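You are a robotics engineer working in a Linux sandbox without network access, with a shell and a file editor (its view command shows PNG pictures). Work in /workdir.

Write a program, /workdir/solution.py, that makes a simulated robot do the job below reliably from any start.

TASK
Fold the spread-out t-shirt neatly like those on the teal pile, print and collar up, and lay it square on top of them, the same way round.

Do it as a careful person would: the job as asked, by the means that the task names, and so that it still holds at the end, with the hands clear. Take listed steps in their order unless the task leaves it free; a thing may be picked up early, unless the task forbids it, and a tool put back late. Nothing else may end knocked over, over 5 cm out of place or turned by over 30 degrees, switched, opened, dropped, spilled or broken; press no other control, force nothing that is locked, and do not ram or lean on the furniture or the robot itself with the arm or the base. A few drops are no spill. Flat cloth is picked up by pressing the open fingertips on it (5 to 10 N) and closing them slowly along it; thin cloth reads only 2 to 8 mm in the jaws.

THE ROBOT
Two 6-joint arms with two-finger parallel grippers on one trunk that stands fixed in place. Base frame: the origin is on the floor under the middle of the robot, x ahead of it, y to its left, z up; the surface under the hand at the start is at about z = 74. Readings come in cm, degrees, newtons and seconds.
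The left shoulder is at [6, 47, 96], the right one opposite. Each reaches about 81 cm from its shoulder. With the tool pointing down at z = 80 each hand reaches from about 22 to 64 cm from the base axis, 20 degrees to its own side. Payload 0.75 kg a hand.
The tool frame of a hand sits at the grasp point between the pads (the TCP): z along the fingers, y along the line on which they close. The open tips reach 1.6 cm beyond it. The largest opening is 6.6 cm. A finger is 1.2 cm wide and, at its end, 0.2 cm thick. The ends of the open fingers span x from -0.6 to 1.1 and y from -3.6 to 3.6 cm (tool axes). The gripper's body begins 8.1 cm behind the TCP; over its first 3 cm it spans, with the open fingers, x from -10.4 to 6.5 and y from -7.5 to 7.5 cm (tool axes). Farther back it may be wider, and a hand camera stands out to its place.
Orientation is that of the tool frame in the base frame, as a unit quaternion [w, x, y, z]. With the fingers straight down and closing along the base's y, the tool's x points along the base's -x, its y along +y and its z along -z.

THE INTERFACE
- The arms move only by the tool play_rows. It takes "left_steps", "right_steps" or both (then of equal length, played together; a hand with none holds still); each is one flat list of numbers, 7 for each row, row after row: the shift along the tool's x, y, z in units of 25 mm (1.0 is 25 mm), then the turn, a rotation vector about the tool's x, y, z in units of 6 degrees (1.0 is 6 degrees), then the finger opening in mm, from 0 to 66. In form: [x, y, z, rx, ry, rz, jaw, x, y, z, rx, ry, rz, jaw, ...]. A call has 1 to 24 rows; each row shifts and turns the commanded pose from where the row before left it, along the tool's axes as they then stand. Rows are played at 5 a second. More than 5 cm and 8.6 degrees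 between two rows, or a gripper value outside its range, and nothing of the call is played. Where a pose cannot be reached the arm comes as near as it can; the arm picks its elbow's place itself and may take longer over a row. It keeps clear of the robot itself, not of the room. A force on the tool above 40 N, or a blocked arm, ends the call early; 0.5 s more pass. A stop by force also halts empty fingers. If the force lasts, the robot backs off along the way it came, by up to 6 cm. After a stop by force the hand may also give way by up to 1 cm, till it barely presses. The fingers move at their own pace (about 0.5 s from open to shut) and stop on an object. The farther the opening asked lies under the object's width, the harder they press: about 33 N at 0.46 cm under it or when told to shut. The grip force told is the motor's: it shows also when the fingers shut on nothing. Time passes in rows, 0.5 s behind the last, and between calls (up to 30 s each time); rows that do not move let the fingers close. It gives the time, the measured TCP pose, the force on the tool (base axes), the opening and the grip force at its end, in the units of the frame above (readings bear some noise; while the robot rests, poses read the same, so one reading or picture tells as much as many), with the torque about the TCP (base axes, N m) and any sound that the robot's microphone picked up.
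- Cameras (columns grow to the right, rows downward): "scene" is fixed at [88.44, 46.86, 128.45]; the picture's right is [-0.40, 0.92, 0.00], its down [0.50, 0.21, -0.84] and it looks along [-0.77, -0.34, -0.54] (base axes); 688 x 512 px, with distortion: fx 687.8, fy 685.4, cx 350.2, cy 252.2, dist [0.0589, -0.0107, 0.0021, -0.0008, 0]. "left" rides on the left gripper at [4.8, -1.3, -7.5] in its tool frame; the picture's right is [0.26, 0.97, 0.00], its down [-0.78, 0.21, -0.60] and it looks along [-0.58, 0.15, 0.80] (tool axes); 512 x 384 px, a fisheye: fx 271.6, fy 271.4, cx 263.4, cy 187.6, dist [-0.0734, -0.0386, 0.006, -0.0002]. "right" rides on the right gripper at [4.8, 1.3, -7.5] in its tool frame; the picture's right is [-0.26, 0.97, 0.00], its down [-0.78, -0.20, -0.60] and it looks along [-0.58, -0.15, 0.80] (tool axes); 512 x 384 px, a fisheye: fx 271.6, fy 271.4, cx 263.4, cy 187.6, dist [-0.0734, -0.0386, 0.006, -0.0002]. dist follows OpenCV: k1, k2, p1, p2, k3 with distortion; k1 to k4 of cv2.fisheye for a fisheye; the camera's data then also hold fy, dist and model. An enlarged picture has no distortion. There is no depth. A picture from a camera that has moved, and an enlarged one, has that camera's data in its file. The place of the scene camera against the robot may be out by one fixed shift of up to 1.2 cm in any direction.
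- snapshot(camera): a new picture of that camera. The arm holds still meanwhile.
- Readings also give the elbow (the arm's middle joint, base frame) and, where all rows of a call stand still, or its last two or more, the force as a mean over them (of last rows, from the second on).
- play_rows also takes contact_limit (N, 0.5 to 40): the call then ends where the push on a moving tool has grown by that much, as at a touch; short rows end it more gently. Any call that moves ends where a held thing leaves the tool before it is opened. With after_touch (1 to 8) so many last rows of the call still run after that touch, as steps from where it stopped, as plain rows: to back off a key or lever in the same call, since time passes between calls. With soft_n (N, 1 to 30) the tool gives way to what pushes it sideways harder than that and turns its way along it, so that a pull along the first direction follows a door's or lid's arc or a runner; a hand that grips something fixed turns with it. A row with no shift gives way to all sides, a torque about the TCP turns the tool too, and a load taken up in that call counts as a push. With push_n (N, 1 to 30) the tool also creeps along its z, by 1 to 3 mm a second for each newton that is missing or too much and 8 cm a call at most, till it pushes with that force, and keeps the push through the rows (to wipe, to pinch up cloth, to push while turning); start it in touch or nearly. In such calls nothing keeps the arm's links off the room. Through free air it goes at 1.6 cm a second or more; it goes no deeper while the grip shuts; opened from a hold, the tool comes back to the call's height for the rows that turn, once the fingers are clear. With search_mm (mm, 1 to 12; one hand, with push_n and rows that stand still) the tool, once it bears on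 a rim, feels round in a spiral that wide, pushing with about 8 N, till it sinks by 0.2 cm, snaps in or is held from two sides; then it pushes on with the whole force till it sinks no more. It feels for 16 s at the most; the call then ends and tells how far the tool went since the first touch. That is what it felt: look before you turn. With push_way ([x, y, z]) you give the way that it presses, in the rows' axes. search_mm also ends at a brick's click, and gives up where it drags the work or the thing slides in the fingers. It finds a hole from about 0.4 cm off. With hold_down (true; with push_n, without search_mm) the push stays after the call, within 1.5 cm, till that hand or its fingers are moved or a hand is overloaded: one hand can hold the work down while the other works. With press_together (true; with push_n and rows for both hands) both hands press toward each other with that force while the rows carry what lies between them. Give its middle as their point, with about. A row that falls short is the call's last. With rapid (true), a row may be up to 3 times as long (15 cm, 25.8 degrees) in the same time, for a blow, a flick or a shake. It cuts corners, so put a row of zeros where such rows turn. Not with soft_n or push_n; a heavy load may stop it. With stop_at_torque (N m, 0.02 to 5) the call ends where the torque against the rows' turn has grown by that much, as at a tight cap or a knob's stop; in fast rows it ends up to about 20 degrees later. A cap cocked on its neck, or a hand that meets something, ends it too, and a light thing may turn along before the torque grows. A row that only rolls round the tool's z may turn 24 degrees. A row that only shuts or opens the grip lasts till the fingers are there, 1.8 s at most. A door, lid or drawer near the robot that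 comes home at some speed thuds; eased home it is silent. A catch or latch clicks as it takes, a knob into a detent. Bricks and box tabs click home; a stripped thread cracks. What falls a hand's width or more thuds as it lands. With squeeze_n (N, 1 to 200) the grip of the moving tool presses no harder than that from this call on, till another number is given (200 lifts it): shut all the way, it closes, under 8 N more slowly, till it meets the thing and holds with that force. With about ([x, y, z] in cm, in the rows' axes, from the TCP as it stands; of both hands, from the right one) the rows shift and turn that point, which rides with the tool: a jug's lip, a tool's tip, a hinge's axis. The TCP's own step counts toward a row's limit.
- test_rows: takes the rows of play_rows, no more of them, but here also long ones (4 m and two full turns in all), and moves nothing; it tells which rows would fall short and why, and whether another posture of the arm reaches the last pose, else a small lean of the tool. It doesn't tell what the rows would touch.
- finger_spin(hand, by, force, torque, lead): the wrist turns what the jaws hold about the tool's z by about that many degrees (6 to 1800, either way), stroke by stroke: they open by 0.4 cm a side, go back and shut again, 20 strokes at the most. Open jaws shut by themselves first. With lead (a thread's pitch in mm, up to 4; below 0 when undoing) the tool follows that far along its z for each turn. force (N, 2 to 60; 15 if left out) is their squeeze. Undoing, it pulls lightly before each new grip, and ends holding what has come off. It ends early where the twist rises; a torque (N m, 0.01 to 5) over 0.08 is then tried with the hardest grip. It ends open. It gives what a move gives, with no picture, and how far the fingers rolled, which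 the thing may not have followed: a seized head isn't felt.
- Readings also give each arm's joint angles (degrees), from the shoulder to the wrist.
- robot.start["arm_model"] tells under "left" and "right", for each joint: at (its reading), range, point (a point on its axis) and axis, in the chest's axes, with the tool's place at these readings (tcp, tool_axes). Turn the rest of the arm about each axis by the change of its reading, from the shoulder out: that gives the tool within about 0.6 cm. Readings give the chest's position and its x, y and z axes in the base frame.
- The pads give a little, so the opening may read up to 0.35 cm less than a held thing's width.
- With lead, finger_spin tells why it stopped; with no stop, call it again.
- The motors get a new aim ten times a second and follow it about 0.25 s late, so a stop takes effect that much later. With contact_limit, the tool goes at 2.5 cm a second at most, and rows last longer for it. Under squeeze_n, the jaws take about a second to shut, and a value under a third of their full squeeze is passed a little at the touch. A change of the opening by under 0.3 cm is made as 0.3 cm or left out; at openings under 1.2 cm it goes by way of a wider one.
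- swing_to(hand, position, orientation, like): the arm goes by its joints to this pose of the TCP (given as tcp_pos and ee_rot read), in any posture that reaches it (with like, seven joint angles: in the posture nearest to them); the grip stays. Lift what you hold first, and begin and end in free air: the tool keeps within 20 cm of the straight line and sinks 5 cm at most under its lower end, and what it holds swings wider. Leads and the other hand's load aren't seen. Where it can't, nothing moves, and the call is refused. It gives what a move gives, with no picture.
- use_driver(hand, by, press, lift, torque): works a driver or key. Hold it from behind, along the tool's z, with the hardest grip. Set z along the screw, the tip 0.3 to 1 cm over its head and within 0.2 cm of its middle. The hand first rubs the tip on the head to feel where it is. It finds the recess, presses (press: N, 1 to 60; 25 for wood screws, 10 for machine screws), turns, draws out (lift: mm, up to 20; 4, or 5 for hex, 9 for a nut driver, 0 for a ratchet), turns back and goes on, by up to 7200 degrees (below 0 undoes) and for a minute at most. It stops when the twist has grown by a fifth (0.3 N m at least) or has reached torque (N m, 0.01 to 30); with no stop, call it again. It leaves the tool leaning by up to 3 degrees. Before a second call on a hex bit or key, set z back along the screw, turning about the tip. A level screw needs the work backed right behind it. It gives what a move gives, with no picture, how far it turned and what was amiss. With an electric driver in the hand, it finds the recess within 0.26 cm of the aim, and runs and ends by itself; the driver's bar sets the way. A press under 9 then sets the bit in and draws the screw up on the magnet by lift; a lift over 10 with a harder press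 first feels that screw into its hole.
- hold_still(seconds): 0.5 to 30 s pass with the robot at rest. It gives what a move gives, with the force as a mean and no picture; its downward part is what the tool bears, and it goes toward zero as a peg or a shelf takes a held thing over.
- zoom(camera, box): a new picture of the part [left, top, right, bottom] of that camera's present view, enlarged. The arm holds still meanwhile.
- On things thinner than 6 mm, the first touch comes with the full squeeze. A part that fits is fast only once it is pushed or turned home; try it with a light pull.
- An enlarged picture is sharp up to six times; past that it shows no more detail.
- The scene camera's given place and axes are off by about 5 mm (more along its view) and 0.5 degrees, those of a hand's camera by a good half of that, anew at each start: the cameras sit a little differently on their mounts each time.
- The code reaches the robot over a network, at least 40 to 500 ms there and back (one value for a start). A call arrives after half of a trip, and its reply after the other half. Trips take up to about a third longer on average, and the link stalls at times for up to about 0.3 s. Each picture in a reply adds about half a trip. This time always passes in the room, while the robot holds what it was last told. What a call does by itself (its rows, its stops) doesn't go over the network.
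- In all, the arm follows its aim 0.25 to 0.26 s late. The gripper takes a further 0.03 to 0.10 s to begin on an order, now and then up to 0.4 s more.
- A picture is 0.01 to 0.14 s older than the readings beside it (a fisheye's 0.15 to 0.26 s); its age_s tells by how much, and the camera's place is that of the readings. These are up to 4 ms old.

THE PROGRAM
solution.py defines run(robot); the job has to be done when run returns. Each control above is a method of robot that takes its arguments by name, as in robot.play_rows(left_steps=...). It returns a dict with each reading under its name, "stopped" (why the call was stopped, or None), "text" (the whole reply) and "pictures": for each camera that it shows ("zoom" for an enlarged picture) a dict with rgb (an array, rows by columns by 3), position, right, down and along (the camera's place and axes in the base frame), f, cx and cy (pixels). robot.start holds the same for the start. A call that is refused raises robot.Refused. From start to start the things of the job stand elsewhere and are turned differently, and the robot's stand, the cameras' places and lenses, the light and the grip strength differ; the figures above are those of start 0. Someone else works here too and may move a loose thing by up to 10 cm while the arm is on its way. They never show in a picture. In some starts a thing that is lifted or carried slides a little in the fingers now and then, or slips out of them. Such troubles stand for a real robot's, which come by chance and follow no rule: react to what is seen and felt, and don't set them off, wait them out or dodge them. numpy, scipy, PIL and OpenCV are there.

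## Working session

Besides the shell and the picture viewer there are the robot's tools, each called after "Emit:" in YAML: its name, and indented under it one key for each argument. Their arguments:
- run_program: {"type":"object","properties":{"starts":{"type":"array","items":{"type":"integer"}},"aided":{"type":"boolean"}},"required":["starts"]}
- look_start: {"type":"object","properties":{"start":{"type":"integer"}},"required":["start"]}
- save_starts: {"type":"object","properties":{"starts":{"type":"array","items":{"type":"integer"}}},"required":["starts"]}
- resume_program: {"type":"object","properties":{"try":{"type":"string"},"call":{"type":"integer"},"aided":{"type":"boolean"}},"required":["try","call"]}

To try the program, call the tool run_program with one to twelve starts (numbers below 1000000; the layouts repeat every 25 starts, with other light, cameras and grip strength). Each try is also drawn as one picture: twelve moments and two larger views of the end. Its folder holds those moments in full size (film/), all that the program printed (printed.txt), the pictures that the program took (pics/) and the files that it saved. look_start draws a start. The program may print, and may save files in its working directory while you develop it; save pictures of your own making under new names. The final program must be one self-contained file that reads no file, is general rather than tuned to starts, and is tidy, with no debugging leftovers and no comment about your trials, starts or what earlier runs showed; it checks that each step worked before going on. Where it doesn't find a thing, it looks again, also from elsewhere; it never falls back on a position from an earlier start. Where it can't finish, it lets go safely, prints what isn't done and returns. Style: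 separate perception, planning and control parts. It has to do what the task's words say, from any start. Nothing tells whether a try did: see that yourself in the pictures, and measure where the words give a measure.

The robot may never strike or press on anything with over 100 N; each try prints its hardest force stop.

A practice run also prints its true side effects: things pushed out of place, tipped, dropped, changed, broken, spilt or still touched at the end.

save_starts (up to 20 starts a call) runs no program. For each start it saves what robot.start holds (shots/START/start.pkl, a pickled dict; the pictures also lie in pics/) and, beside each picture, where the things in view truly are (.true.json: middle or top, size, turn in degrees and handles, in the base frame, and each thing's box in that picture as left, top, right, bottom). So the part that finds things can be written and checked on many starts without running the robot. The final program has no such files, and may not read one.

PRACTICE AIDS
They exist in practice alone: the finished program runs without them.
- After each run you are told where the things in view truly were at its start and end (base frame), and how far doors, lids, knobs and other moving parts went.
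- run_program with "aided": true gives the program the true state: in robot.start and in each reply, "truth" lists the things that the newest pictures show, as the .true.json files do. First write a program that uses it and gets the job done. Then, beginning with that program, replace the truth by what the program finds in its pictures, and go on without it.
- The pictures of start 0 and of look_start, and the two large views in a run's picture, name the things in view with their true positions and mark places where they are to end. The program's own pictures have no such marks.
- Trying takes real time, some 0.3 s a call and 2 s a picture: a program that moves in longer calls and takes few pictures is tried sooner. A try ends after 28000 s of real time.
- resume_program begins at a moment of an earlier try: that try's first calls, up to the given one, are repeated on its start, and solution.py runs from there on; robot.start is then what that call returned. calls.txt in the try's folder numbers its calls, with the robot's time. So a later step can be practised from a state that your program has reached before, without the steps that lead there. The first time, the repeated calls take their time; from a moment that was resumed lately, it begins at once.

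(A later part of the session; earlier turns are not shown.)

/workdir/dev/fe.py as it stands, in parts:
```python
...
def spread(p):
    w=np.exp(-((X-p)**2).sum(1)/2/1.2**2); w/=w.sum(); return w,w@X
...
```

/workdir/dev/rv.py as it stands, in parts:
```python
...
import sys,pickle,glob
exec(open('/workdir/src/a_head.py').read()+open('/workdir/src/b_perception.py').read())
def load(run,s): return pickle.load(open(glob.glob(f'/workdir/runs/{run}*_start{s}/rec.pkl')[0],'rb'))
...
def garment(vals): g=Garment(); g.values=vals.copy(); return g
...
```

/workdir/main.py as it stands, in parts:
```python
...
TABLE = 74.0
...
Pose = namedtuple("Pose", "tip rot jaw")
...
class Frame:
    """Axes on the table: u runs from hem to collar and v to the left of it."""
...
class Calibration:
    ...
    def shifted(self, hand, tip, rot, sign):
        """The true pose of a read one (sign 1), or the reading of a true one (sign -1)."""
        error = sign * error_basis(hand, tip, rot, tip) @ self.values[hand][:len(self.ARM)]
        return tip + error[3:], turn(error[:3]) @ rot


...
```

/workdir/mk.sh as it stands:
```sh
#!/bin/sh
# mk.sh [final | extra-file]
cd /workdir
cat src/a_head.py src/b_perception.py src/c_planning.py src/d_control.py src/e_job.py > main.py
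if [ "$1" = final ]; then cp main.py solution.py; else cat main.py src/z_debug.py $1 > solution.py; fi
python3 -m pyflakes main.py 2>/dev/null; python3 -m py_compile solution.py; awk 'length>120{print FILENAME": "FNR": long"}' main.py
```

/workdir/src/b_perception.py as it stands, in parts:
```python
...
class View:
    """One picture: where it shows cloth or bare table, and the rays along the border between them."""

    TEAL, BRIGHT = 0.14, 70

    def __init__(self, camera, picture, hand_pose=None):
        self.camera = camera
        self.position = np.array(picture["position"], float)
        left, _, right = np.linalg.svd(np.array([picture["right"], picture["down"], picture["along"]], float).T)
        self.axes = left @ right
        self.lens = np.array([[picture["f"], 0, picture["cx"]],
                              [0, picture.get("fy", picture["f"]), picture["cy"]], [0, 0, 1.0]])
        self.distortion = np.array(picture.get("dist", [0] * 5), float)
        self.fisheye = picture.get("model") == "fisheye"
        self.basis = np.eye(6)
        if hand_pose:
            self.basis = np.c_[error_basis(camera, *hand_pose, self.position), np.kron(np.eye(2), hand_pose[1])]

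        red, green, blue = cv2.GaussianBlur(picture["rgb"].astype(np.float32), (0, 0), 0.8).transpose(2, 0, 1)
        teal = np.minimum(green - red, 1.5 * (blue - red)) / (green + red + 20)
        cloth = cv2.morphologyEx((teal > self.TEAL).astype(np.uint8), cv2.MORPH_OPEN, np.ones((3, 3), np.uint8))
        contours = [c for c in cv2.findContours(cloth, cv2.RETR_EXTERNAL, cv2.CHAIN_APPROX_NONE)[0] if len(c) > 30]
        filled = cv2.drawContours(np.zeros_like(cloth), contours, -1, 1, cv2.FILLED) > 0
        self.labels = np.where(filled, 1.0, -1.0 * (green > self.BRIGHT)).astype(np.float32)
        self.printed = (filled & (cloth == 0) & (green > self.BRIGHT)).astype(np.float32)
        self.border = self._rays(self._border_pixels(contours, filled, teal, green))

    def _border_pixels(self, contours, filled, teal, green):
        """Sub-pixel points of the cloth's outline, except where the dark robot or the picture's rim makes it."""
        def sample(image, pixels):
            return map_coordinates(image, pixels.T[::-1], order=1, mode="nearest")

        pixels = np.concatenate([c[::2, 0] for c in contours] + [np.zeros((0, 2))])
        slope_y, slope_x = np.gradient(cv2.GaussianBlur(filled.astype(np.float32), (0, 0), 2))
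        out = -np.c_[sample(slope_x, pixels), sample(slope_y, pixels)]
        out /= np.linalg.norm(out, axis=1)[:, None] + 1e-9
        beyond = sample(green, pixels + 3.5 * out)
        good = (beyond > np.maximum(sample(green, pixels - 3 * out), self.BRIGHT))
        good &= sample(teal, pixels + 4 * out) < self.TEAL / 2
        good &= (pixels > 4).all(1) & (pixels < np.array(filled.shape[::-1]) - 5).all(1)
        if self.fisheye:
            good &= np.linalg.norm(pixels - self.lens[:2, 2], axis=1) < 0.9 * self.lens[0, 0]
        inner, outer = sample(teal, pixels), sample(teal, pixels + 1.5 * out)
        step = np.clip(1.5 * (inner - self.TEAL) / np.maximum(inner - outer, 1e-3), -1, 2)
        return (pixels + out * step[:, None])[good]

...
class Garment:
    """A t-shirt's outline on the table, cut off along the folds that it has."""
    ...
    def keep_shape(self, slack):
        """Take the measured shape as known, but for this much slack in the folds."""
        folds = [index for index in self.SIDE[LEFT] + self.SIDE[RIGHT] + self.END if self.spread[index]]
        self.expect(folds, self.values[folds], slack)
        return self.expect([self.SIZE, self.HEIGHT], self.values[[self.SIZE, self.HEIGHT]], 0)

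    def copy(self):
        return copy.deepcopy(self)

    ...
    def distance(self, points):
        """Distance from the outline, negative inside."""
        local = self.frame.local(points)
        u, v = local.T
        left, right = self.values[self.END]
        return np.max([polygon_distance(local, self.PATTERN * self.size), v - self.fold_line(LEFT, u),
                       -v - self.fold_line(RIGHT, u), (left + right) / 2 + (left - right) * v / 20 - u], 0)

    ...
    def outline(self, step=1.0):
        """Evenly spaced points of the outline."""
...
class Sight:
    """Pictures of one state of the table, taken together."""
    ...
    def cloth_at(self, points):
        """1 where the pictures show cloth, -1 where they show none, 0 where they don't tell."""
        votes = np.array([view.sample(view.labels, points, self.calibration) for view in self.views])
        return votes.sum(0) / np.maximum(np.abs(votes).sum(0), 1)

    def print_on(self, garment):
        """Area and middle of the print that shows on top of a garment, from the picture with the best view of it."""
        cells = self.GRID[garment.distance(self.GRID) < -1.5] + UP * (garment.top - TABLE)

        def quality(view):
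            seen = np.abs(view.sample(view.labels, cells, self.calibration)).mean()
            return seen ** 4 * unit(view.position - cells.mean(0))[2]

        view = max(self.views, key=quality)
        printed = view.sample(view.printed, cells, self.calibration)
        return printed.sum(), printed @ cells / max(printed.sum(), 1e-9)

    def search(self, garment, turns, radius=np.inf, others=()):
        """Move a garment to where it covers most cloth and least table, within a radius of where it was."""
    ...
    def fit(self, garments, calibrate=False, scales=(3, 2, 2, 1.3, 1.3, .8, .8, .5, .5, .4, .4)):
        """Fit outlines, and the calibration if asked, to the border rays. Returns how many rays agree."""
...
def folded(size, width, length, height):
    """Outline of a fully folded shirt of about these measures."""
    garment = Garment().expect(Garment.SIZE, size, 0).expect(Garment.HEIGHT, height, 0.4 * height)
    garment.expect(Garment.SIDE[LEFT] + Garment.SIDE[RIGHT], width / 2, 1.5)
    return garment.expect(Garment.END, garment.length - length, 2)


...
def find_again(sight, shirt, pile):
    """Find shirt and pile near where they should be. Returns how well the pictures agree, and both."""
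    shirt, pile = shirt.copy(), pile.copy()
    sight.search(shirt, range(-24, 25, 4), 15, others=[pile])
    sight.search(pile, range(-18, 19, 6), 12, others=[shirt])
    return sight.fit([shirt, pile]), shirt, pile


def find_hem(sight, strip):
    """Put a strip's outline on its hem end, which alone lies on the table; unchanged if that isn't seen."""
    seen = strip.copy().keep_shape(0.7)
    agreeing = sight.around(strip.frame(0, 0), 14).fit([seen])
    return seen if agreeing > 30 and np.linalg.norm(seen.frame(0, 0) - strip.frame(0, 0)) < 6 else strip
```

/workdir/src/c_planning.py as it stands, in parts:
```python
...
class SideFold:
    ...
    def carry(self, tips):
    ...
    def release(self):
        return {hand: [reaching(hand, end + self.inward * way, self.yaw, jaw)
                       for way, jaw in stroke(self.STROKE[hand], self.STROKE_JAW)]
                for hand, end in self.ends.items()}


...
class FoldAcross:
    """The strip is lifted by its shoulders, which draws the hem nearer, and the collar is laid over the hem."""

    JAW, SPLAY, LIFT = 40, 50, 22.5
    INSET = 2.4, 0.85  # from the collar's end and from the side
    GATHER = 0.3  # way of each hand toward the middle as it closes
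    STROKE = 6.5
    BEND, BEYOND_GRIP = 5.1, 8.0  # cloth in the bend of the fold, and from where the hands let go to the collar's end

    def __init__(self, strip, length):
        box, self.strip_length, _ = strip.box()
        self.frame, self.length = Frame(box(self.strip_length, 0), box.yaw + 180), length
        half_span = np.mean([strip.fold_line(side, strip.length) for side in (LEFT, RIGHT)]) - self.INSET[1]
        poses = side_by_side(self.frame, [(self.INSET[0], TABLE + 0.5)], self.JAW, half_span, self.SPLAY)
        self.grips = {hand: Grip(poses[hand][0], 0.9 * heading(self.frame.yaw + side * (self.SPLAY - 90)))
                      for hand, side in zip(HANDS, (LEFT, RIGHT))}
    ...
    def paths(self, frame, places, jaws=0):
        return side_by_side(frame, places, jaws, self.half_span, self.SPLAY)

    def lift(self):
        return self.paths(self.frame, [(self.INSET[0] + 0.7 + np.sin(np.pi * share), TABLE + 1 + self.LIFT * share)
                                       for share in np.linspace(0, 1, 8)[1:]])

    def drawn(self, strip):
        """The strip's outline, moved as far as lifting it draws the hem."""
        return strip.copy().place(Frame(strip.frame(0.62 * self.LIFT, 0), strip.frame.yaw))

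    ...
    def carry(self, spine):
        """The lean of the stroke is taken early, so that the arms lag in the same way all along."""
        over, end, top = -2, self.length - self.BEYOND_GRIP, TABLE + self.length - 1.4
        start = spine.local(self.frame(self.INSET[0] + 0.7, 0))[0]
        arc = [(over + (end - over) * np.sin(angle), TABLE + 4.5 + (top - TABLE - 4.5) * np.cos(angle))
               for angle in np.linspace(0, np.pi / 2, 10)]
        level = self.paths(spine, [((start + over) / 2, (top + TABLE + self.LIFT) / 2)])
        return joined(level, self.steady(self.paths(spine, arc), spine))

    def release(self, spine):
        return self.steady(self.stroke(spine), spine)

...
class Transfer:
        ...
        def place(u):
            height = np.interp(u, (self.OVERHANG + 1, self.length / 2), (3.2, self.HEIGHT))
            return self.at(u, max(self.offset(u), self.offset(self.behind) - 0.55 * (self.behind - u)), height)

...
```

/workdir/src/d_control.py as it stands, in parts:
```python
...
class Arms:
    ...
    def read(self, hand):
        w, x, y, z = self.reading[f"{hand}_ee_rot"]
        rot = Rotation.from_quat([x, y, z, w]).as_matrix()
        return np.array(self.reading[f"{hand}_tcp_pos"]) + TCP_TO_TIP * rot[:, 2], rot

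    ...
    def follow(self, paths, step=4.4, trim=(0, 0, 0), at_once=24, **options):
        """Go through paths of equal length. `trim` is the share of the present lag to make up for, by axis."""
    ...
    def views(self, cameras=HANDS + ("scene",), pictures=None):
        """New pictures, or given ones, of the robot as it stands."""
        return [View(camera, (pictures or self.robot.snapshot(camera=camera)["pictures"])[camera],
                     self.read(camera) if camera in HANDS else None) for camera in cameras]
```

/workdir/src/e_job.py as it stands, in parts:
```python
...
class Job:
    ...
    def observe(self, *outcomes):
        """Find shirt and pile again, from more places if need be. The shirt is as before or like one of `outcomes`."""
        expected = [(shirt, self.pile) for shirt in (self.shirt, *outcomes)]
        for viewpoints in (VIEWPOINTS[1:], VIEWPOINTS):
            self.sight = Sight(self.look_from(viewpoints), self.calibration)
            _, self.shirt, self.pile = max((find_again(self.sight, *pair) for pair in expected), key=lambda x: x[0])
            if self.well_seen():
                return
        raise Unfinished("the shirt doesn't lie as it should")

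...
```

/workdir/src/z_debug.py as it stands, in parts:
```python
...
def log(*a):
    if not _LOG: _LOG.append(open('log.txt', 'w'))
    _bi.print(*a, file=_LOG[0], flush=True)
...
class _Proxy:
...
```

View /workdir/pics/s.png

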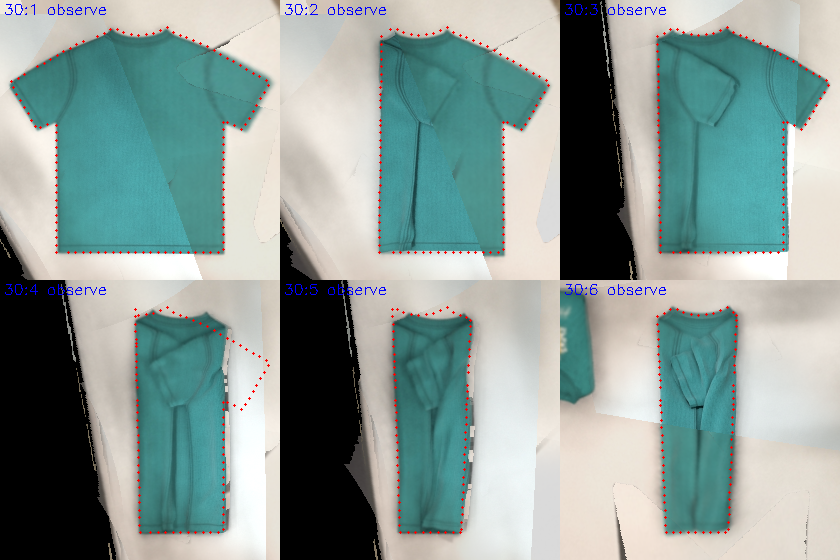

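```bash
cd /workdir; python3 - <<'E'
import pickle,json,glob
st,rec=pickle.load(open('runs/021_start35/rec.pkl','rb'))
print(rec['states'][-1][5])
for s in (1000,1001,1002,1003,1004,1005):
    for f in glob.glob(f'shots/{s}/pics/000_*.true.json'):
        t=json.load(open(f)); t=t['things'] if isinstance(t,dict) else t
        for x in t:
            if 'size' in x: print(s,f[-18:],x)
E
grep -n "pile1\|pile0" -c runs/021_start30/log.txt; python3 - <<'E'
import pickle
st,rec=pickle.load(open('/workdir/runs/021_start30/rec.pkl','rb'))
for s in rec['states']: print(s[0],[(s[5][k]['centre'],s[5][k]['yaw']) for k in ('pile0','pile1') if k in s[5]])
for s in rec['shots'][-12:]: print(s[0],[(s[4][k]['centre'],s[4][k]['yaw']) for k in ('pile0','pile1') if k in s[4]])
E
```

```text
{'shirt': {'name': 'spread teal t-shirt', 'centre': [31.0, -27.7, 79.3], 'corners': [[43.1, -37.0, 79.4], [42.6, -16.7, 78.5], [20.9, -19.3, 80.4], [20.9, -36.6, 79.9]], 'top_z': 81.4, 'own_corners': [[36.1, -27.3, 79.0], [36.5, -31.3, 79.1], [37.3, -24.0, 79.6], [35.5, -30.3, 78.7]], 'lies_open': 0.32, 'neck': [44.0, -27.3, 78.7]}, 'pile1': {'name': 'folded teal t-shirt', 'centre': [33.1, -27.5, 77.1], 'size': [18.9, 22.9, 2.1], 'yaw': -89.0, 'tilt': 0, 'foot_top_z': [76.1, 78.2]}, 'pile0': {'name': 'folded teal t-shirt', 'centre': [33.0, -28.3, 75.0], 'size': [18.9, 22.9, 2.1], 'yaw': -91.0, 'tilt': 0, 'foot_top_z': [73.8, 76.2]}}
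1000 00_scene.true.json {'name': 'folded teal t-shirt', 'centre': [38.1, -22.5, 77.1], 'size': [18.9, 22.9, 2.1], 'yaw': -89.0, 'tilt': 0, 'foot_top_z': [76.1, 78.2], 'box': [25, 260, 170, 355]}
1000 00_scene.true.json {'name': 'folded teal t-shirt', 'centre': [38.0, -23.3, 75.0], 'size': [18.9, 22.9, 2.1], 'yaw': -91.0, 'tilt': 0, 'foot_top_z': [73.8, 76.2], 'box': [26, 273, 172, 362]}
1000 00_right.true.json {'name': 'folded teal t-shirt', 'centre': [38.1, -22.5, 77.1], 'size': [18.9, 22.9, 2.1], 'yaw': -89.0, 'tilt': 0, 'foot_top_z': [76.1, 78.2], 'box': [59, 37, 220, 195]}
1000 00_right.true.json {'name': 'folded teal t-shirt', 'centre': [38.0, -23.3, 75.0], 'size': [18.9, 22.9, 2.1], 'yaw': -91.0, 'tilt': 0, 'foot_top_z': [73.8, 76.2], 'box': [62, 35, 216, 171]}
1000 000_left.true.json {'name': 'folded teal t-shirt', 'centre': [38.1, -22.5, 77.1], 'size': [18.9, 22.9, 2.1], 'yaw': -89.0, 'tilt': 0, 'foot_top_z': [76.1, 78.2]}
1000 000_left.true.json {'name': 'folded teal t-shirt', 'centre': [38.0, -23.3, 75.0], 'size': [18.9, 22.9, 2.1], 'yaw': -91.0, 'tilt': 0, 'foot_top_z': [73.8, 76.2]}
1001 00_scene.true.json {'name': 'folded teal t-shirt', 'centre': [33.1, -27.5, 77.1], 'size': [18.9, 22.9, 2.1], 'yaw': -89.0, 'tilt': 0, 'foot_top_z': [76.1, 78.2], 'box': [-9, 273, 81, 443]}
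1001 00_scene.true.json {'name': 'folded teal t-shirt', 'centre': [33.0, -28.3, 75.0], 'size': [18.9, 22.9, 2.1], 'yaw': -91.0, 'tilt': 0, 'foot_top_z': [73.8, 76.2], 'box': [-9, 286, 84, 451]}
1001 00_right.true.json {'name': 'folded teal t-shirt', 'centre': [33.1, -27.5, 77.1], 'size': [18.9, 22.9, 2.1], 'yaw': -89.0, 'tilt': 0, 'foot_top_z': [76.1, 78.2], 'box': [63, -8, 221, 159]}
1001 00_right.true.json {'name': 'folded teal t-shirt', 'centre': [33.0, -28.3, 75.0], 'size': [18.9, 22.9, 2.1], 'yaw': -91.0, 'tilt': 0, 'foot_top_z': [73.8, 76.2], 'box': [72, -7, 215, 118]}
1001 000_left.true.json {'name': 'folded teal t-shirt', 'centre': [33.1, -27.5, 77.1], 'size': [18.9, 22.9, 2.1], 'yaw': -89.0, 'tilt': 0, 'foot_top_z': [76.1, 78.2], 'box': [12, 51, 37, 103]}
1001 000_left.true.json {'name': 'folded teal t-shirt', 'centre': [33.0, -28.3, 75.0], 'size': [18.9, 22.9, 2.1], 'yaw': -91.0, 'tilt': 0, 'foot_top_z': [73.8, 76.2], 'box': [12, 35, 47, 100]}
1002 00_scene.true.json {'name': 'folded teal t-shirt', 'centre': [33.1, -27.5, 77.1], 'size': [18.9, 22.9, 2.1], 'yaw': -89.0, 'tilt': 0, 'foot_top_z': [76.1, 78.2], 'box': [536, 217, 707, 365]}
1002 00_scene.true.json {'name': 'folded teal t-shirt', 'centre': [33.0, -28.3, 75.0], 'size': [18.9, 22.9, 2.1], 'yaw': -91.0, 'tilt': 0, 'foot_top_z': [73.8, 76.2], 'box': [539, 270, 707, 375]}
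1002 00_right.true.json {'name': 'folded teal t-shirt', 'centre': [33.1, -27.5, 77.1], 'size': [18.9, 22.9, 2.1], 'yaw': -89.0, 'tilt': 0, 'foot_top_z': [76.1, 78.2], 'box': [49, -3, 219, 178]}
1002 00_right.true.json {'name': 'folded teal t-shirt', 'centre': [33.0, -28.3, 75.0], 'size': [18.9, 22.9, 2.1], 'yaw': -91.0, 'tilt': 0, 'foot_top_z': [73.8, 76.2], 'box': [57, -1, 208, 131]}
1002 000_left.true.json {'name': 'folded teal t-shirt', 'centre': [33.1, -27.5, 77.1], 'size': [18.9, 22.9, 2.1], 'yaw': -89.0, 'tilt': 0, 'foot_top_z': [76.1, 78.2]}
1002 000_left.true.json {'name': 'folded teal t-shirt', 'centre': [33.0, -28.3, 75.0], 'size': [18.9, 22.9, 2.1], 'yaw': -91.0, 'tilt': 0, 'foot_top_z': [73.8, 76.2]}
1003 00_scene.true.json {'name': 'folded teal t-shirt', 'centre': [33.1, -27.5, 77.1], 'size': [18.9, 22.9, 2.1], 'yaw': -89.0, 'tilt': 0, 'foot_top_z': [76.1, 78.2], 'box': [-8, 234, 119, 363]}
1003 00_scene.true.json {'name': 'folded teal t-shirt', 'centre': [33.0, -28.3, 75.0], 'size': [18.9, 22.9, 2.1], 'yaw': -91.0, 'tilt': 0, 'foot_top_z': [73.8, 76.2], 'box': [-8, 263, 122, 373]}
1003 00_right.true.json {'name': 'folded teal t-shirt', 'centre': [33.1, -27.5, 77.1], 'size': [18.9, 22.9, 2.1], 'yaw': -89.0, 'tilt': 0, 'foot_top_z': [76.1, 78.2], 'box': [42, -12, 213, 176]}
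1003 00_right.true.json {'name': 'folded teal t-shirt', 'centre': [33.0, -28.3, 75.0], 'size': [18.9, 22.9, 2.1], 'yaw': -91.0, 'tilt': 0, 'foot_top_z': [73.8, 76.2], 'box': [50, -10, 205, 132]}
1003 000_left.true.json {'name': 'folded teal t-shirt', 'centre': [33.1, -27.5, 77.1], 'size': [18.9, 22.9, 2.1], 'yaw': -89.0, 'tilt': 0, 'foot_top_z': [76.1, 78.2]}
1003 000_left.true.json {'name': 'folded teal t-shirt', 'centre': [33.0, -28.3, 75.0], 'size': [18.9, 22.9, 2.1], 'yaw': -91.0, 'tilt': 0, 'foot_top_z': [73.8, 76.2]}
1004 00_scene.true.json {'name': 'folded teal t-shirt', 'centre': [38.1, -22.5, 77.1], 'size': [18.9, 22.9, 2.1], 'yaw': -89.0, 'tilt': 0, 'foot_top_z': [76.1, 78.2], 'box': [17, 294, 156, 406]}
1004 00_scene.true.json {'name': 'folded teal t-shirt', 'centre': [38.0, -23.3, 75.0], 'size': [18.9, 22.9, 2.1], 'yaw': -91.0, 'tilt': 0, 'foot_top_z': [73.8, 76.2], 'box': [14, 306, 155, 414]}
1004 00_right.true.json {'name': 'folded teal t-shirt', 'centre': [38.1, -22.5, 77.1], 'size': [18.9, 22.9, 2.1], 'yaw': -89.0, 'tilt': 0, 'foot_top_z': [76.1, 78.2], 'box': [61, 27, 225, 195]}
1004 00_right.true.json {'name': 'folded teal t-shirt', 'centre': [38.0, -23.3, 75.0], 'size': [18.9, 22.9, 2.1], 'yaw': -91.0, 'tilt': 0, 'foot_top_z': [73.8, 76.2], 'box': [65, 26, 219, 160]}
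1004 000_left.true.json {'name': 'folded teal t-shirt', 'centre': [38.1, -22.5, 77.1], 'size': [18.9, 22.9, 2.1], 'yaw': -89.0, 'tilt': 0, 'foot_top_z': [76.1, 78.2]}
1004 000_left.true.json {'name': 'folded teal t-shirt', 'centre': [38.0, -23.3, 75.0], 'size': [18.9, 22.9, 2.1], 'yaw': -91.0, 'tilt': 0, 'foot_top_z': [73.8, 76.2]}
1005 00_scene.true.json {'name': 'folded teal t-shirt', 'centre': [33.1, -27.5, 77.1], 'size': [18.9, 22.9, 2.1], 'yaw': -89.0, 'tilt': 0, 'foot_top_z': [76.1, 78.2], 'box': [25, 260, 171, 363]}
1005 00_scene.true.json {'name': 'folded teal t-shirt', 'centre': [33.0, -28.3, 75.0], 'size': [18.9, 22.9, 2.1], 'yaw': -91.0, 'tilt': 0, 'foot_top_z': [73.8, 76.2], 'box': [25, 273, 173, 370]}
1005 00_right.true.json {'name': 'folded teal t-shirt', 'centre': [33.1, -27.5, 77.1], 'size': [18.9, 22.9, 2.1], 'yaw': -89.0, 'tilt': 0, 'foot_top_z': [76.1, 78.2], 'box': [50, 4, 210, 177]}
1005 00_right.true.json {'name': 'folded teal t-shirt', 'centre': [33.0, -28.3, 75.0], 'size': [18.9, 22.9, 2.1], 'yaw': -91.0, 'tilt': 0, 'foot_top_z': [73.8, 76.2], 'box': [56, 4, 207, 140]}
1005 000_left.true.json {'name': 'folded teal t-shirt', 'centre': [33.1, -27.5, 77.1], 'size': [18.9, 22.9, 2.1], 'yaw': -89.0, 'tilt': 0, 'foot_top_z': [76.1, 78.2]}
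1005 000_left.true.json {'name': 'folded teal t-shirt', 'centre': [33.0, -28.3, 75.0], 'size': [18.9, 22.9, 2.1], 'yaw': -91.0, 'tilt': 0, 'foot_top_z': [73.8, 76.2]}
0
survey [([33.0, -28.3, 75.0], -91.0), ([33.1, -27.5, 77.1], -89.0)]
observe [([33.0, -28.3, 75.0], -91.0), ([33.1, -27.5, 77.1], -89.0)]
observe [([33.0, -28.3, 75.0], -91.0), ([33.1, -27.5, 77.1], -89.0)]
observe [([33.0, -28.3, 75.0], -91.0), ([33.1, -27.5, 77.1], -89.0)]
observe [([33.0, -28.3, 75.0], -91.0), ([33.1, -27.5, 77.1], -89.0)]
observe [([33.0, -28.3, 75.0], -91.0), ([33.1, -27.5, 77.1], -89.0)]
observe [([33.0, -28.3, 75.0], -91.0), ([33.1, -27.5, 77.1], -89.0)]
lifted [([33.0, -28.3, 75.0], -91.0), ([33.1, -27.5, 77.1], -89.0)]
observe [([33.0, -28.3, 75.0], -91.0), ([33.1, -27.5, 77.1], -89.0)]
final [([32.2, -27.6, 75.0], -90.0), ([31.2, -27.0, 77.1], -88.0)]
end [([32.2, -27.6, 75.0], -90.0), ([31.2, -27.0, 77.1], -88.0)]
134 [([33.0, -28.3, 75.0], -91.0), ([33.1, -27.5, 77.1], -89.0)]
135 [([33.0, -28.3, 75.0], -91.0), ([33.1, -27.5, 77.1], -89.0)]
136 [([33.0, -28.3, 75.0], -91.0), ([33.1, -27.5, 77.1], -89.0)]
139 [([33.0, -28.3, 75.0], -91.0), ([33.1, -27.5, 77.1], -89.0)]
140 [([33.0, -28.3, 75.0], -91.0), ([33.1, -27.5, 77.1], -89.0)]
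141 [([33.0, -28.3, 75.0], -91.0), ([33.1, -27.5, 77.1], -89.0)]
154 [([32.2, -27.6, 75.0], -90.0), ([31.2, -27.0, 77.1], -88.0)]
155 [([32.2, -27.6, 75.0], -90.0), ([31.2, -27.0, 77.1], -88.0)]
156 [([32.2, -27.6, 75.0], -90.0), ([31.2, -27.0, 77.1], -88.0)]
158 [([32.2, -27.6, 75.0], -90.0), ([31.2, -27.0, 77.1], -88.0)]
159 [([32.2, -27.6, 75.0], -90.0), ([31.2, -27.0, 77.1], -88.0)]
160 [([32.2, -27.6, 75.0], -90.0), ([31.2, -27.0, 77.1], -88.0)]
```

```bash
cd /workdir; cat dev/x1.py | head -60; echo ------; cat dev/which.py | cut -c1-200; echo -----; cat dev/v20.py; echo; sed -n '100,112p' runs/021_start34/calls.txt; grep -n "carry<fold_across" runs/020_start6/log.txt runs/021_start29/log.txt runs/020_start4/log.txt
```

```text
def run(robot):
    px=_Proxy(robot); job=Job(px); a=job.arms
    strip=Garment().expect(Garment.SIDE[LEFT]+Garment.SIDE[RIGHT],8.2,1).place(Frame((70,0),180))
    f=FoldAcross(strip,22.5); up=lambda P,h=3:{k:[raised(p,h) for p in v] for k,v in P.items()}
    a.hover({h:g.pose for h,g in f.grips.items()})
    a.follow(up({h:[g.pose,g.pose._replace(tip=g.pose.tip+g.shift)] for h,g in f.grips.items()},4))
    a.follow(up(f.lift(),0),3.5); sp=f.spine(f.drawn(strip)); a.follow(up(f.carry(sp),0),3.5); a.follow(up(f.release(sp),0),trim=(1,1,1))
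    a.travel(view_poses(VIEWPOINTS[1]))
------

_TAB = {(43, 40, 107, 29, 0, 94): 0, (39, 32, 104, 34, -8, 102): 1, (40, 35, 97, 29, -2, 94): 2, (35, 23, 105, 34, -8, 101): 3, (47, 37, 99, 29, 1, 99): 4, (44, 33, 100, 29, -2, 94): 5, (33, 26, 108, 
def _which(robot):
    p = np.array(list(robot.start['left_tcp_pos']) + list(robot.start['right_tcp_pos']))
    return _TAB[min(_TAB, key=lambda k: np.linalg.norm(p - k))]
-----

_run2 = run
def run(robot):
    s = _which(robot)
    if s % 3 == 1: Transfer.HIGH = 8
    if s in (2, 5, 6): Transfer.HIGH = 6.5; Transfer.LOW = 9; Transfer.BEHIND = 0
    if s % 2: FoldAcross.GATHER = 0.0
    log('VARIANT', s, Transfer.HIGH, Transfer.LOW, Transfer.BEHIND, FoldAcross.GATHER)
    _run2(robot)

100 133.8 s snapshot
101 135.1 s play_rows
102 138.5 s play_rows
103 139.4 s play_rows
104 141.5 s play_rows
105 141.6 s snapshot
106 141.8 s snapshot
107 142.0 s snapshot
108 146.1 s play_rows
109 148.2 s play_rows
110 153.0 s play_rows
111 153.2 s snapshot
112 153.4 s snapshot
runs/020_start6/log.txt:167:[104 t=146.3 real=827] carry<fold_across<run rows=7 
runs/020_start6/log.txt:171:[108 t=151.0 real=887] carry<fold_across<run rows=15 
runs/021_start29/log.txt:166:[104 t=132.9 real=801] carry<fold_across<run rows=7 
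runs/021_start29/log.txt:170:[108 t=136.9 real=885] carry<fold_across<run rows=15 
runs/020_start4/log.txt:167:[104 t=132.6 real=842] carry<fold_across<run rows=7 
runs/020_start4/log.txt:171:[108 t=136.7 real=903] carry<fold_across<run rows=16 
```

```bash
cd /workdir; cat dev/mock.py; cat dev/pk2.py
```

```text
import sys,pickle,os; sys.path.insert(0,'/workdir/dev'); os.makedirs('/tmp/mock',exist_ok=True); os.chdir('/tmp/mock')
src=open('/workdir/solution.py').read(); exec(src)
import base as B
def orth(M): u,_,vt=np.linalg.svd(M); return u@vt
MP={'left':np.array([4.8,-1.3,-7.5]),'right':np.array([4.8,1.3,-7.5])}
MR={'left':orth(np.array([[.26,.97,0],[-.78,.21,-.6],[-.58,.15,.8]]).T),'right':orth(np.array([[-.26,.97,0],[-.78,-.2,-.6],[-.58,-.15,.8]]).T)}
ST=pickle.load(open('/workdir/runs/006_start0/shots.pkl','rb'))[0]
BOX=np.array([(x,y,z) for x in np.linspace(-10.4,6.5,8) for y in np.linspace(-7.5,7.5,7) for z in (-8.1,-11.1,-15)])
class Mock:
    class Refused(Exception): pass
    def __init__(s,shirt,pile):
        s.p={h:np.array(ST[h+'_tcp_pos'],float) for h in HANDS}; s.R={h:B.qmat(ST[h+'_ee_rot']) for h in HANDS}; s.j={h:66 for h in HANDS}; s.t=0; s.shirt=shirt; s.pile=pile; s.held={h:0 for h in HANDS}; s.n=0
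        s.start=s.read(); s.start['pictures']={c:s.pic(c) for c in ST['pictures']}
    def read(s):
        r={'stopped':None,'text':'','time_s':s.t}
        for h in HANDS:
            q=Rotation.from_matrix(s.R[h]).as_quat(); J=B.ik(h,s.p[h]+1.6*s.R[h][:,2],s.R[h])
            r.update({h+'_tcp_pos':list(s.p[h]),h+'_ee_rot':[q[3],*q[:3]],h+'_opening':max(s.j[h]/10,s.held[h]),h+'_force':[0,0,0],h+'_grasp_force':30,h+'_joint angles':[0]*6 if J is None else J})
        return r
    def pic(s,c):
        p=dict(ST['pictures'][c])
        if c in HANDS:
            M=s.R[c]@MR[c]; p.update(position=s.p[c]+s.R[c]@MP[c],right=M[:,0],down=M[:,1],along=M[:,2])
        H,W=p['rgb'].shape[:2]; uv=np.stack(np.meshgrid(np.arange(0,W,2.)+.5,np.arange(0,H,2.)+.5),-1).reshape(-1,1,2)
        K=np.array([[p['f'],0,p['cx']],[0,p['fy'],p['cy']],[0,0,1]]); xy=(cv2.fisheye.undistortPoints if c in HANDS else cv2.undistortPoints)(uv,K,np.array(p['dist'],float)).reshape(-1,2)
        d=np.c_[xy,np.ones(len(xy))]@np.array([p['right'],p['down'],p['along']]); d[:,2]=np.minimum(d[:,2],-.01); o=np.tile(p['position'],(len(d),1))
        j=_JOB[0] if _JOB else None; g=j.shirt if j and j.width else s.shirt
        m=np.minimum(g.miss(o,d),s.pile.miss(o,d))<0; im=np.where(m[:,None],[35,120,110],[200,198,195])
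        if j and j.width and g.start>0: im[np.linalg.norm(strike(o,d,g.top)[:,:2]-g.middle[:2],axis=1)<4]=[240,200,80]
        im[np.linalg.norm(strike(o,d,s.pile.top)[:,:2]-s.pile.middle[:2]+(2,0),axis=1)<4]=[240,200,80]
        im=cv2.resize(im.reshape(H//2,W//2,3).astype(np.uint8),(W,H))
        if c in HANDS: im[ST['pictures'][c]['rgb'].max(2)<60]=20
        p['rgb']=im; return p
    def snapshot(s,camera): return {'pictures':{camera:s.pic(camera)}}
    def play_rows(s,**k):
        s.n+=1; n=max(len(k.get(h+'_steps',[])) for h in HANDS)//7; assert 1<=n<=24; w=set(); s.t+=n/5+.5; gap=99; low=99
        for i in range(n):
            for h in HANDS:
                if h+'_steps' not in k: continue
                r=np.array(k[h+'_steps'][7*i:7*i+7]); assert np.linalg.norm(r[:3])<=2 and np.linalg.norm(r[3:6])*6<=8.6 and 0<=r[6]<=66
                s.p[h]=s.p[h]+s.R[h]@r[:3]*2.5; s.R[h]=s.R[h]@turn(r[3:6]*6)
                if r[6]>0: s.held[h]=0
                elif s.j[h]>0 and 'push_n' in k: s.held[h]=.3
                s.j[h]=r[6]; tip=s.p[h]+1.6*s.R[h][:,2]; q=B.ik(h,tip,s.R[h])
                if q is None or q[1]>69 or q[4]>124 or abs(q[5])>170 or tip[0]<22: w.add(f'{h} limit {tip.round(0)}')
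            a,b=[s.p[h]+BOX@s.R[h].T for h in HANDS]; gap=min(gap,np.linalg.norm(a[:,None]-b,axis=2).min()); ab=np.r_[a,b]
            low=min(low,(ab[:,2]-np.where(s.pile.distance(ab)<1,s.pile.top,74)).min())
        if w or gap<3 or low<3.5: print('call',s.n,'gap %.1f low %.1f'%(gap,low),list(w)[:2],s.p['left'].round(0),s.p['right'].round(0))
        return s.read()
_obs=Job.observe
def _o(j,*a):
    if a: j.shirt=a[-1].copy()
    _obs(j,*a)
Job.observe=_o
for sh,pl in (((25,14,8),(38.1,-22.5)),((18.5,20,-6),(33.1,-27.5))):
    _JOB.clear(); pile=folded(1,17.8,22,3.9); pile.place(Frame((pl[0]-(pile.start+pile.length)/2,pl[1]),0))
    m=Mock(Garment().place(Frame(sh[:2],sh[2])),pile); run(m); print('time',m.t,'calls',m.n)
"""pk2.py run starts: raw views of the package"""
import sys; sys.path.insert(0,'/workdir/dev')
from rv import *
ims=[]
for rs in sys.argv[1].split(','):
    run,s=rs.split(':'); st,rec=load(run,s); S=rec['states']; tags=[x[0] for x in S]
    if 'lifted' not in tags: continue
    l=len(tags)-1-tags[::-1].index('lifted'); tag,n,gv,pv,c,T=S[l+1]; g=garment(gv); F=Frame(g.middle,g.frame.yaw); col=[]
    for k in (n-6,n+2):
        if k>=len(rec['shots']): k=n-4
        v=view(rec['shots'][k]); R=15; res=.1
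        us=np.arange(R,-R,-res); U,V=np.meshgrid(us,us,indexing='ij'); pts=F.origin+U.reshape(-1,1)*F.u+V.reshape(-1,1)*F.v+76*UP
        im=np.stack([v.sample(v.rgb[...,ch].astype(np.float32),pts,calib(c)) for ch in (2,1,0)],-1).reshape(*U.shape,3)
        im=np.clip(im*220/np.percentile(v.rgb[...,1],85),0,255).astype(np.uint8); cv2.putText(im,rs,(3,14),0,.5,(0,0,255),1); col.append(im)
    ims.append(np.vstack(col))
n=(len(ims)+1)//2
while len(ims)<2*n: ims.append(ims[0]*0)
cv2.imwrite('/workdir/pics/s.png',np.vstack([np.hstack(ims[:n]),np.hstack(ims[n:])]))
```

```bash
cd /workdir; cp -r src src_021; python3 - <<'E'
import re
p='src/b_perception.py'; s=open(p).read()
s=s.replace('''        red, green, blue = cv2.GaussianBlur(picture["rgb"].astype(np.float32), (0, 0), 0.8).transpose(2, 0, 1)
''','''        red, green, blue = self._balanced(picture["rgb"]).transpose(2, 0, 1)
''')
s=s.replace('''    TEAL, BRIGHT = 0.14, 70
''','''    TEAL, BRIGHT, TABLE_COLOUR = 0.14, 70, (208, 200, 186)
''')
s=s.replace('''    def _border_pixels(self''','''    def _balanced(self, rgb):
        """The picture without its camera's grain, cast and gain. The table is the brightest large thing in it."""
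        rgb = cv2.GaussianBlur(rgb.astype(np.float32), (0, 0), 0.8)
        low, high = np.percentile(rgb[..., 0], (90, 98))
        table = np.median(rgb[(rgb[..., 0] >= low) & (rgb[..., 0] <= high)], 0)
        return rgb * np.float32(self.TABLE_COLOUR / np.maximum(table, 1))

    def _border_pixels(self''')
s=s.replace('''    def print_on(self, garment):''','''    def cover(self, garment):
        """Area of cloth less area of bare table within a garment's outline."""
        return self.cloth_at(self.GRID[garment.distance(self.GRID) < 0]).sum()

    def print_on(self, garment):''')
s=s.replace('''    """Find shirt and pile near where they should be. Returns how well the pictures agree, and both."""''','''    """Find shirt and pile near where they should be."""''')
s=s.replace('''    return sight.fit([shirt, pile]), shirt, pile
''','''    sight.fit([shirt, pile])
    return shirt, pile
''')
open(p,'w').write(s)
p='src/e_job.py'; s=open(p).read()
s=s.replace('''            _, self.shirt, self.pile = max((find_again(self.sight, *pair) for pair in expected), key=lambda x: x[0])
''','''            found = [find_again(self.sight, *pair) for pair in expected]
            self.shirt, self.pile = max(found, key=lambda pair: self.sight.cover(pair[0]))
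''')
open(p,'w').write(s)
E
cat > dev/rs.py <<'E'
"""rs.py run start state-index: prints a suffix that restores the job's state"""
import sys,re; sys.path.insert(0,'/workdir/dev')
from rv import *
st,rec=load(sys.argv[1],sys.argv[2]); tag,n,gv,pv,c,T=rec['states'][int(sys.argv[3])]
w,l=re.search(r'target (\S+) (\S+)',open(f'/workdir/runs/{sys.argv[1]}_start{sys.argv[2]}/log.txt').read()).groups()
print(f'''
def _restore(px):
    job = Job(px); job.calibration.values = {{k: np.array(v) for k, v in { {k:v.tolist() for k,v in c.items()} }.items()}}
    def make(vals):
        g = Garment(); g.values = np.array(vals); g.prior = g.values.copy(); g.spread[5:] = np.abs(g.values[5:]) < 60
        return g
    job.shirt = make({gv.tolist()}).keep_shape(2); job.pile = make({pv.tolist()}).keep_shape(0); job.width, job.length = {w}, {l}
    return job
def run(robot):
    px = _Proxy(robot); px.start = dict(robot.start, pictures={{}})
    job = _restore(px)
    try: _exp(job)
    except Exception: log(_tb.format_exc()); raise
    finally: _pk.dump((robot.start, _REC), open('rec.pkl', 'wb'))
''')
E
cat > dev/x2.py <<'E'
def _exp(job):
    a = job.arms; fold = FoldAcross(job.shirt, job.length)
    for h, path in fold.lift().items(): a.aim[h] = Pose(*job.calibration.shifted(h, path[-1].tip, path[-1].rot, -1), 0)
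    spine = fold.spine(find_hem(Sight(a.views(), job.calibration), fold.drawn(job.shirt)))
    P = fold.carry(spine); n = len(P['left'])
    a.follow(P, step=3.5)
    a.follow(fold.release(spine), trim=(1, 1, 1))
    parcel = folded(job.shirt.size, job.width, job.length, 2.2)
    job.observe(parcel.place(Frame(spine(-parcel.start, 0), spine.yaw)))
E
python3 - <<'E'
p='/workdir/src/c_planning.py'; s=open(p).read()
old=s[s.index('        arc = [(over + (end - over) * np.sin(angle)'):s.index('        level = self.paths(spine, [((start')]
new='''        shares = np.linspace(0, 1, 10)
        ahead, down = (shares + self.ROUND * (np.sin(np.pi / 2 * shares) - shares),
                       shares + self.ROUND * (1 - np.cos(np.pi / 2 * shares) - shares))
        arc = list(zip(over + (end - over) * ahead, top + (TABLE + 4.5 - top) * down))
'''
s=s.replace(old,new).replace("    STROKE = 6.5\n","    STROKE, ROUND = 6.5, 0.0\n")
open(p,'w').write(s)
E
python3 dev/rs.py 021 34 5 > /tmp/rs.py; cat dev/x2.py /tmp/rs.py > /tmp/suffix.py; ./mk.sh /tmp/suffix.py
```

```text
(no output)
```

Emit:
resume_program:
  try: "021_start34"
  call: 104
  aided: true

```text
start 34: the program ran to its end; ended at 157 s after 13 calls; force stops 0; side effects: none; picture: runs/025_start34/film.png
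truly, at the start (base frame, cm): spread teal t-shirt middle [49.1, 20.3, 74.2], its own corners (two of the hem, then the upper outer ends) [[28.2, 0.9, 74.2], [24.1, 33.9, 74.2], [57.4, 46.7, 74.3], [63.6, -3.4, 74.3]], the middle of its top edge [69.2, 22.8, 74.2], 100% lying open; folded teal t-shirt middle [38.1, -22.5, 77.1], turned -89.0 degrees; folded teal t-shirt middle [38.0, -23.3, 75.0], turned -91.0 degrees
truly, at the end (base frame, cm): spread teal t-shirt middle [49.5, 0.2, 75.4], its own corners (two of the hem, then the upper outer ends) [[57.7, 1.1, 75.1], [57.5, -4.1, 74.7], [53.0, 3.4, 74.9], [52.8, 7.9, 74.8]], the middle of its top edge [61.9, -0.8, 74.2], 30% lying open; folded teal t-shirt middle [38.1, -22.5, 77.1], turned -89.0 degrees; folded teal t-shirt middle [38.0, -23.3, 75.0], turned -91.0 degrees
```

```bash
cd /workdir; cat runs/025_start34/log.txt | cut -c1-220; python3 - <<'E'
import cv2,glob,numpy as np
fs=sorted(glob.glob('/workdir/runs/025_start34/film/*.png')); print(fs)
ims=[cv2.imread(f) for f in fs]; print(ims[0].shape)
E
```

```text
   hem spine [40.8 -0.7] -1.7 hem x 57.2 TRUE [[56.8, 1.1], [56.8, -4.1]]
[4 t=145.9 real=546] _exp<run rows=15 
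    l p=[55.8  6.3 77.6] dp=[-0.6  0.1 -0.9] tilt=35 F=[-4.  2.  2.] op=0.33 g=3.3 q=[36, 50, 0, 71, 19, 25, 69]
    r p=[55.5 -8.6 77.7] dp=[-0.5 -0.  -0.8] tilt=28 F=[-4. -3.  1.] op=0.42 g=3.9 q=[36, 50, 0, 67, 11, 35, 74]
[5 t=147.8 real=560] _exp<run rows=6 
    l p=[63.5  6.1 77.2] dp=[-0.2  0.3 -1.1] tilt=35 F=[-6.  4.  1.] op=2.52 g=0.1 q=[31, 66, 0, 38, 16, 42, 71]
    r p=[62.8 -8.8 77.3] dp=[-0.4 -0.1 -1. ] tilt=28 F=[-6. -4.  1.] op=2.52 g=0.0 q=[32, 66, 0, 36, 10, 50, 73]
[6 t=152.6 real=572] travel<look_from<observe rows=21 
    l p=[ 45.4  32.8 104.6] dp=[ 0.4 -0.2 -1.4] tilt=2 F=[ 3. -1.  1.] op=6.6 g=0.1 q=[19, 13, 0, 72, 1, 95, -59]
    r p=[ 40.4 -21.9 104.8] dp=[ 0.3  0.1 -1.2] tilt=2 F=[4. 4. 0.] op=6.6 g=0.1 q=[38, 15, 0, 68, -1, 96, -45]
[10 t=156.6 real=580] travel<look_from<observe rows=13 
    l p=[ 28.3  22.  109. ] dp=[ 0.3 -0.  -1. ] tilt=1 F=[ 2. -2. -0.] op=6.6 g=0.1 q=[48, -2, 0, 84, 1, 98, 49]
    r p=[ 30.2 -14.1 108.8] dp=[ 0.1 -0.1 -1.2] tilt=2 F=[-1. -1. -2.] op=6.6 g=0.0 q=[55, 13, 0, 64, -1, 103, 31]
STATE observe shots=9 pose=[17.3 -1.9  1.6] size=0.996 h=2.1 folds=[10.1 11.6  9.   9.1 22.5 22.5] sup=0.99/1.00 miss=-6.9..2.6 pile=[ 38.2 -23.6] 1.9
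   PARCEL at [39.8 -0.7] yaw 3.4 L=22.4 W=19.9 out=2.5 print=61
   TRUE [[40.5, 1.9], [40.1, -3.3], [35.8, 4.3], [35.7, 8.8], [44.6, -0.1]] top 78.8
['/workdir/runs/025_start34/film/00_0s.png', '/workdir/runs/025_start34/film/01_18s.png', '/workdir/runs/025_start34/film/02_38s.png', '/workdir/runs/025_start34/film/03_50s.png', '/workdir/runs/025_start34/film/04_62s.png', '/workdir/runs/025_start34/film/05_83s.png', '/workdir/runs/025_start34/film/06_95s.png', '/workdir/runs/025_start34/film/07_111s.png', '/workdir/runs/025_start34/film/08_125s.png', '/workdir/runs/025_start34/film/09_139s.png', '/workdir/runs/025_start34/film/10_153s.png', '/workdir/runs/025_start34/film/11_157s.png']
(400, 640, 3)
```

View /workdir/runs/025_start34/film.png

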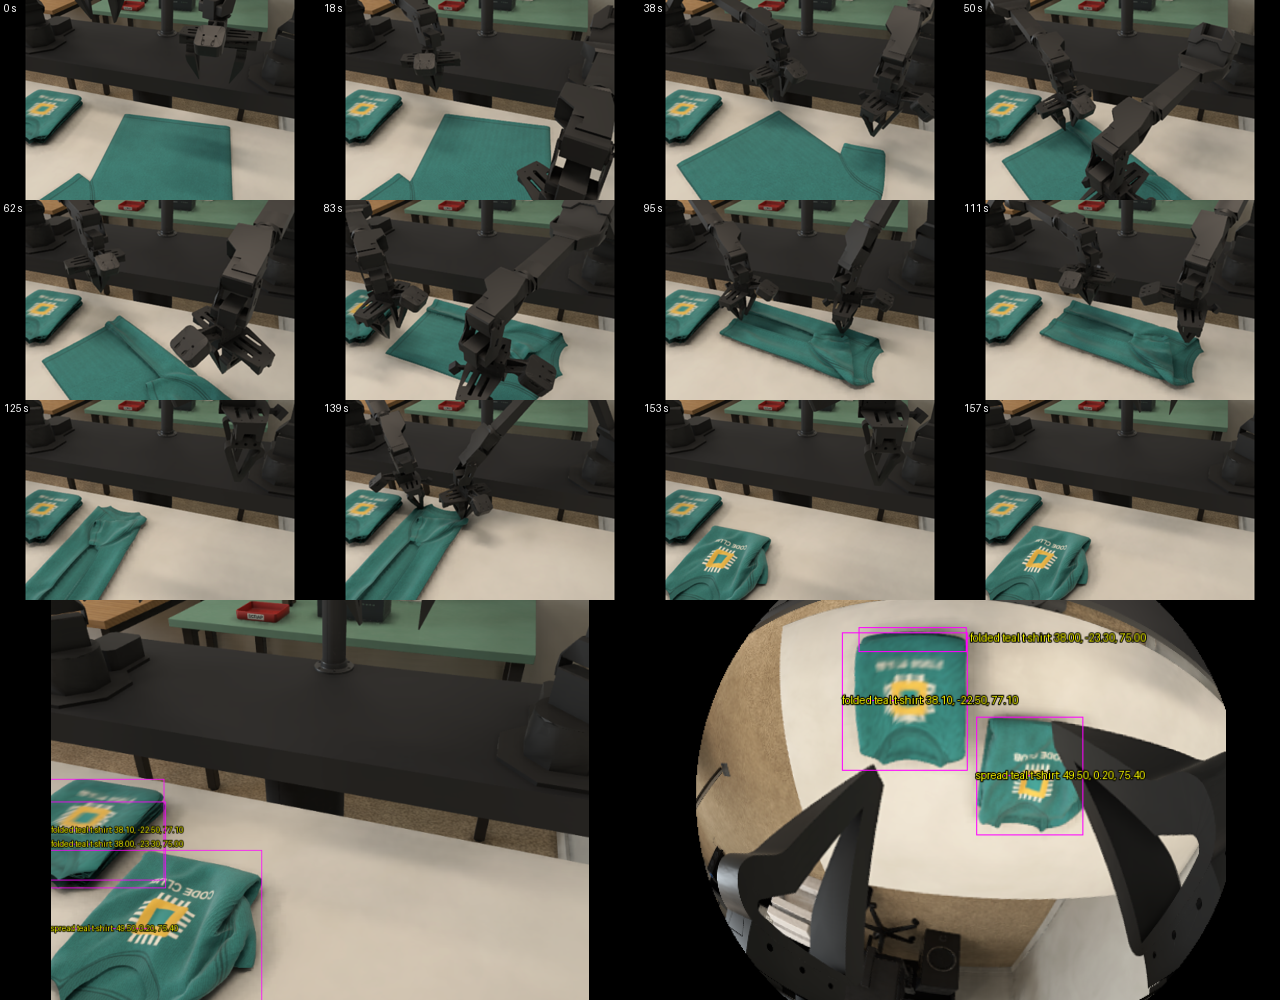

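```bash
cd /workdir; cat > dev/x2.py <<'E'
def _exp(job):
    FoldAcross.ROUND = 1
    a = job.arms; fold = FoldAcross(job.shirt, job.length); px = a.robot
    for h, path in fold.lift().items(): a.aim[h] = Pose(*job.calibration.shifted(h, path[-1].tip, path[-1].rot, -1), 0)
    spine = fold.spine(find_hem(Sight(a.views(), job.calibration), fold.drawn(job.shirt)))
    P = fold.carry(spine); n = len(P['left'])
    for i, j in ((0,1),(1,2),(2,4),(4,5),(5,6),(6,7),(7,8),(8,9),(9,11)):
        a.follow({h: p[i:j] for h, p in P.items()}, step=3.5); a.views(('scene',)); log(px.truth['shirt']['own_corners'][2:])
    a.follow(fold.release(spine), trim=(1, 1, 1))
    parcel = folded(job.shirt.size, job.width, job.length, 2.2)
    job.observe(parcel.place(Frame(spine(-parcel.start, 0), spine.yaw)))
E
cat dev/x2.py /tmp/rs.py > /tmp/suffix.py; ./mk.sh /tmp/suffix.py
```

```text
(no output)
```

Emit:
resume_program:
  try: "021_start34"
  call: 104
  aided: true

```text
start 34: the program ran to its end; ended at 165 s after 30 calls; force stops 0; side effects: none; picture: runs/026_start34/film.png
truly, at the start (base frame, cm): spread teal t-shirt middle [49.1, 20.3, 74.2], its own corners (two of the hem, then the upper outer ends) [[28.2, 0.9, 74.2], [24.1, 33.9, 74.2], [57.4, 46.7, 74.3], [63.6, -3.4, 74.3]], the middle of its top edge [69.2, 22.8, 74.2], 100% lying open; folded teal t-shirt middle [38.1, -22.5, 77.1], turned -89.0 degrees; folded teal t-shirt middle [38.0, -23.3, 75.0], turned -91.0 degrees
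truly, at the end (base frame, cm): spread teal t-shirt middle [51.5, -0.1, 75.3], its own corners (two of the hem, then the upper outer ends) [[56.9, 1.2, 74.9], [56.8, -4.1, 74.9], [57.9, 1.9, 74.7], [55.9, 10.9, 74.1]], the middle of its top edge [64.9, -1.0, 74.2], 32% lying open; folded teal t-shirt middle [38.1, -22.5, 77.1], turned -89.0 degrees; folded teal t-shirt middle [38.0, -23.3, 75.0], turned -91.0 degrees
```

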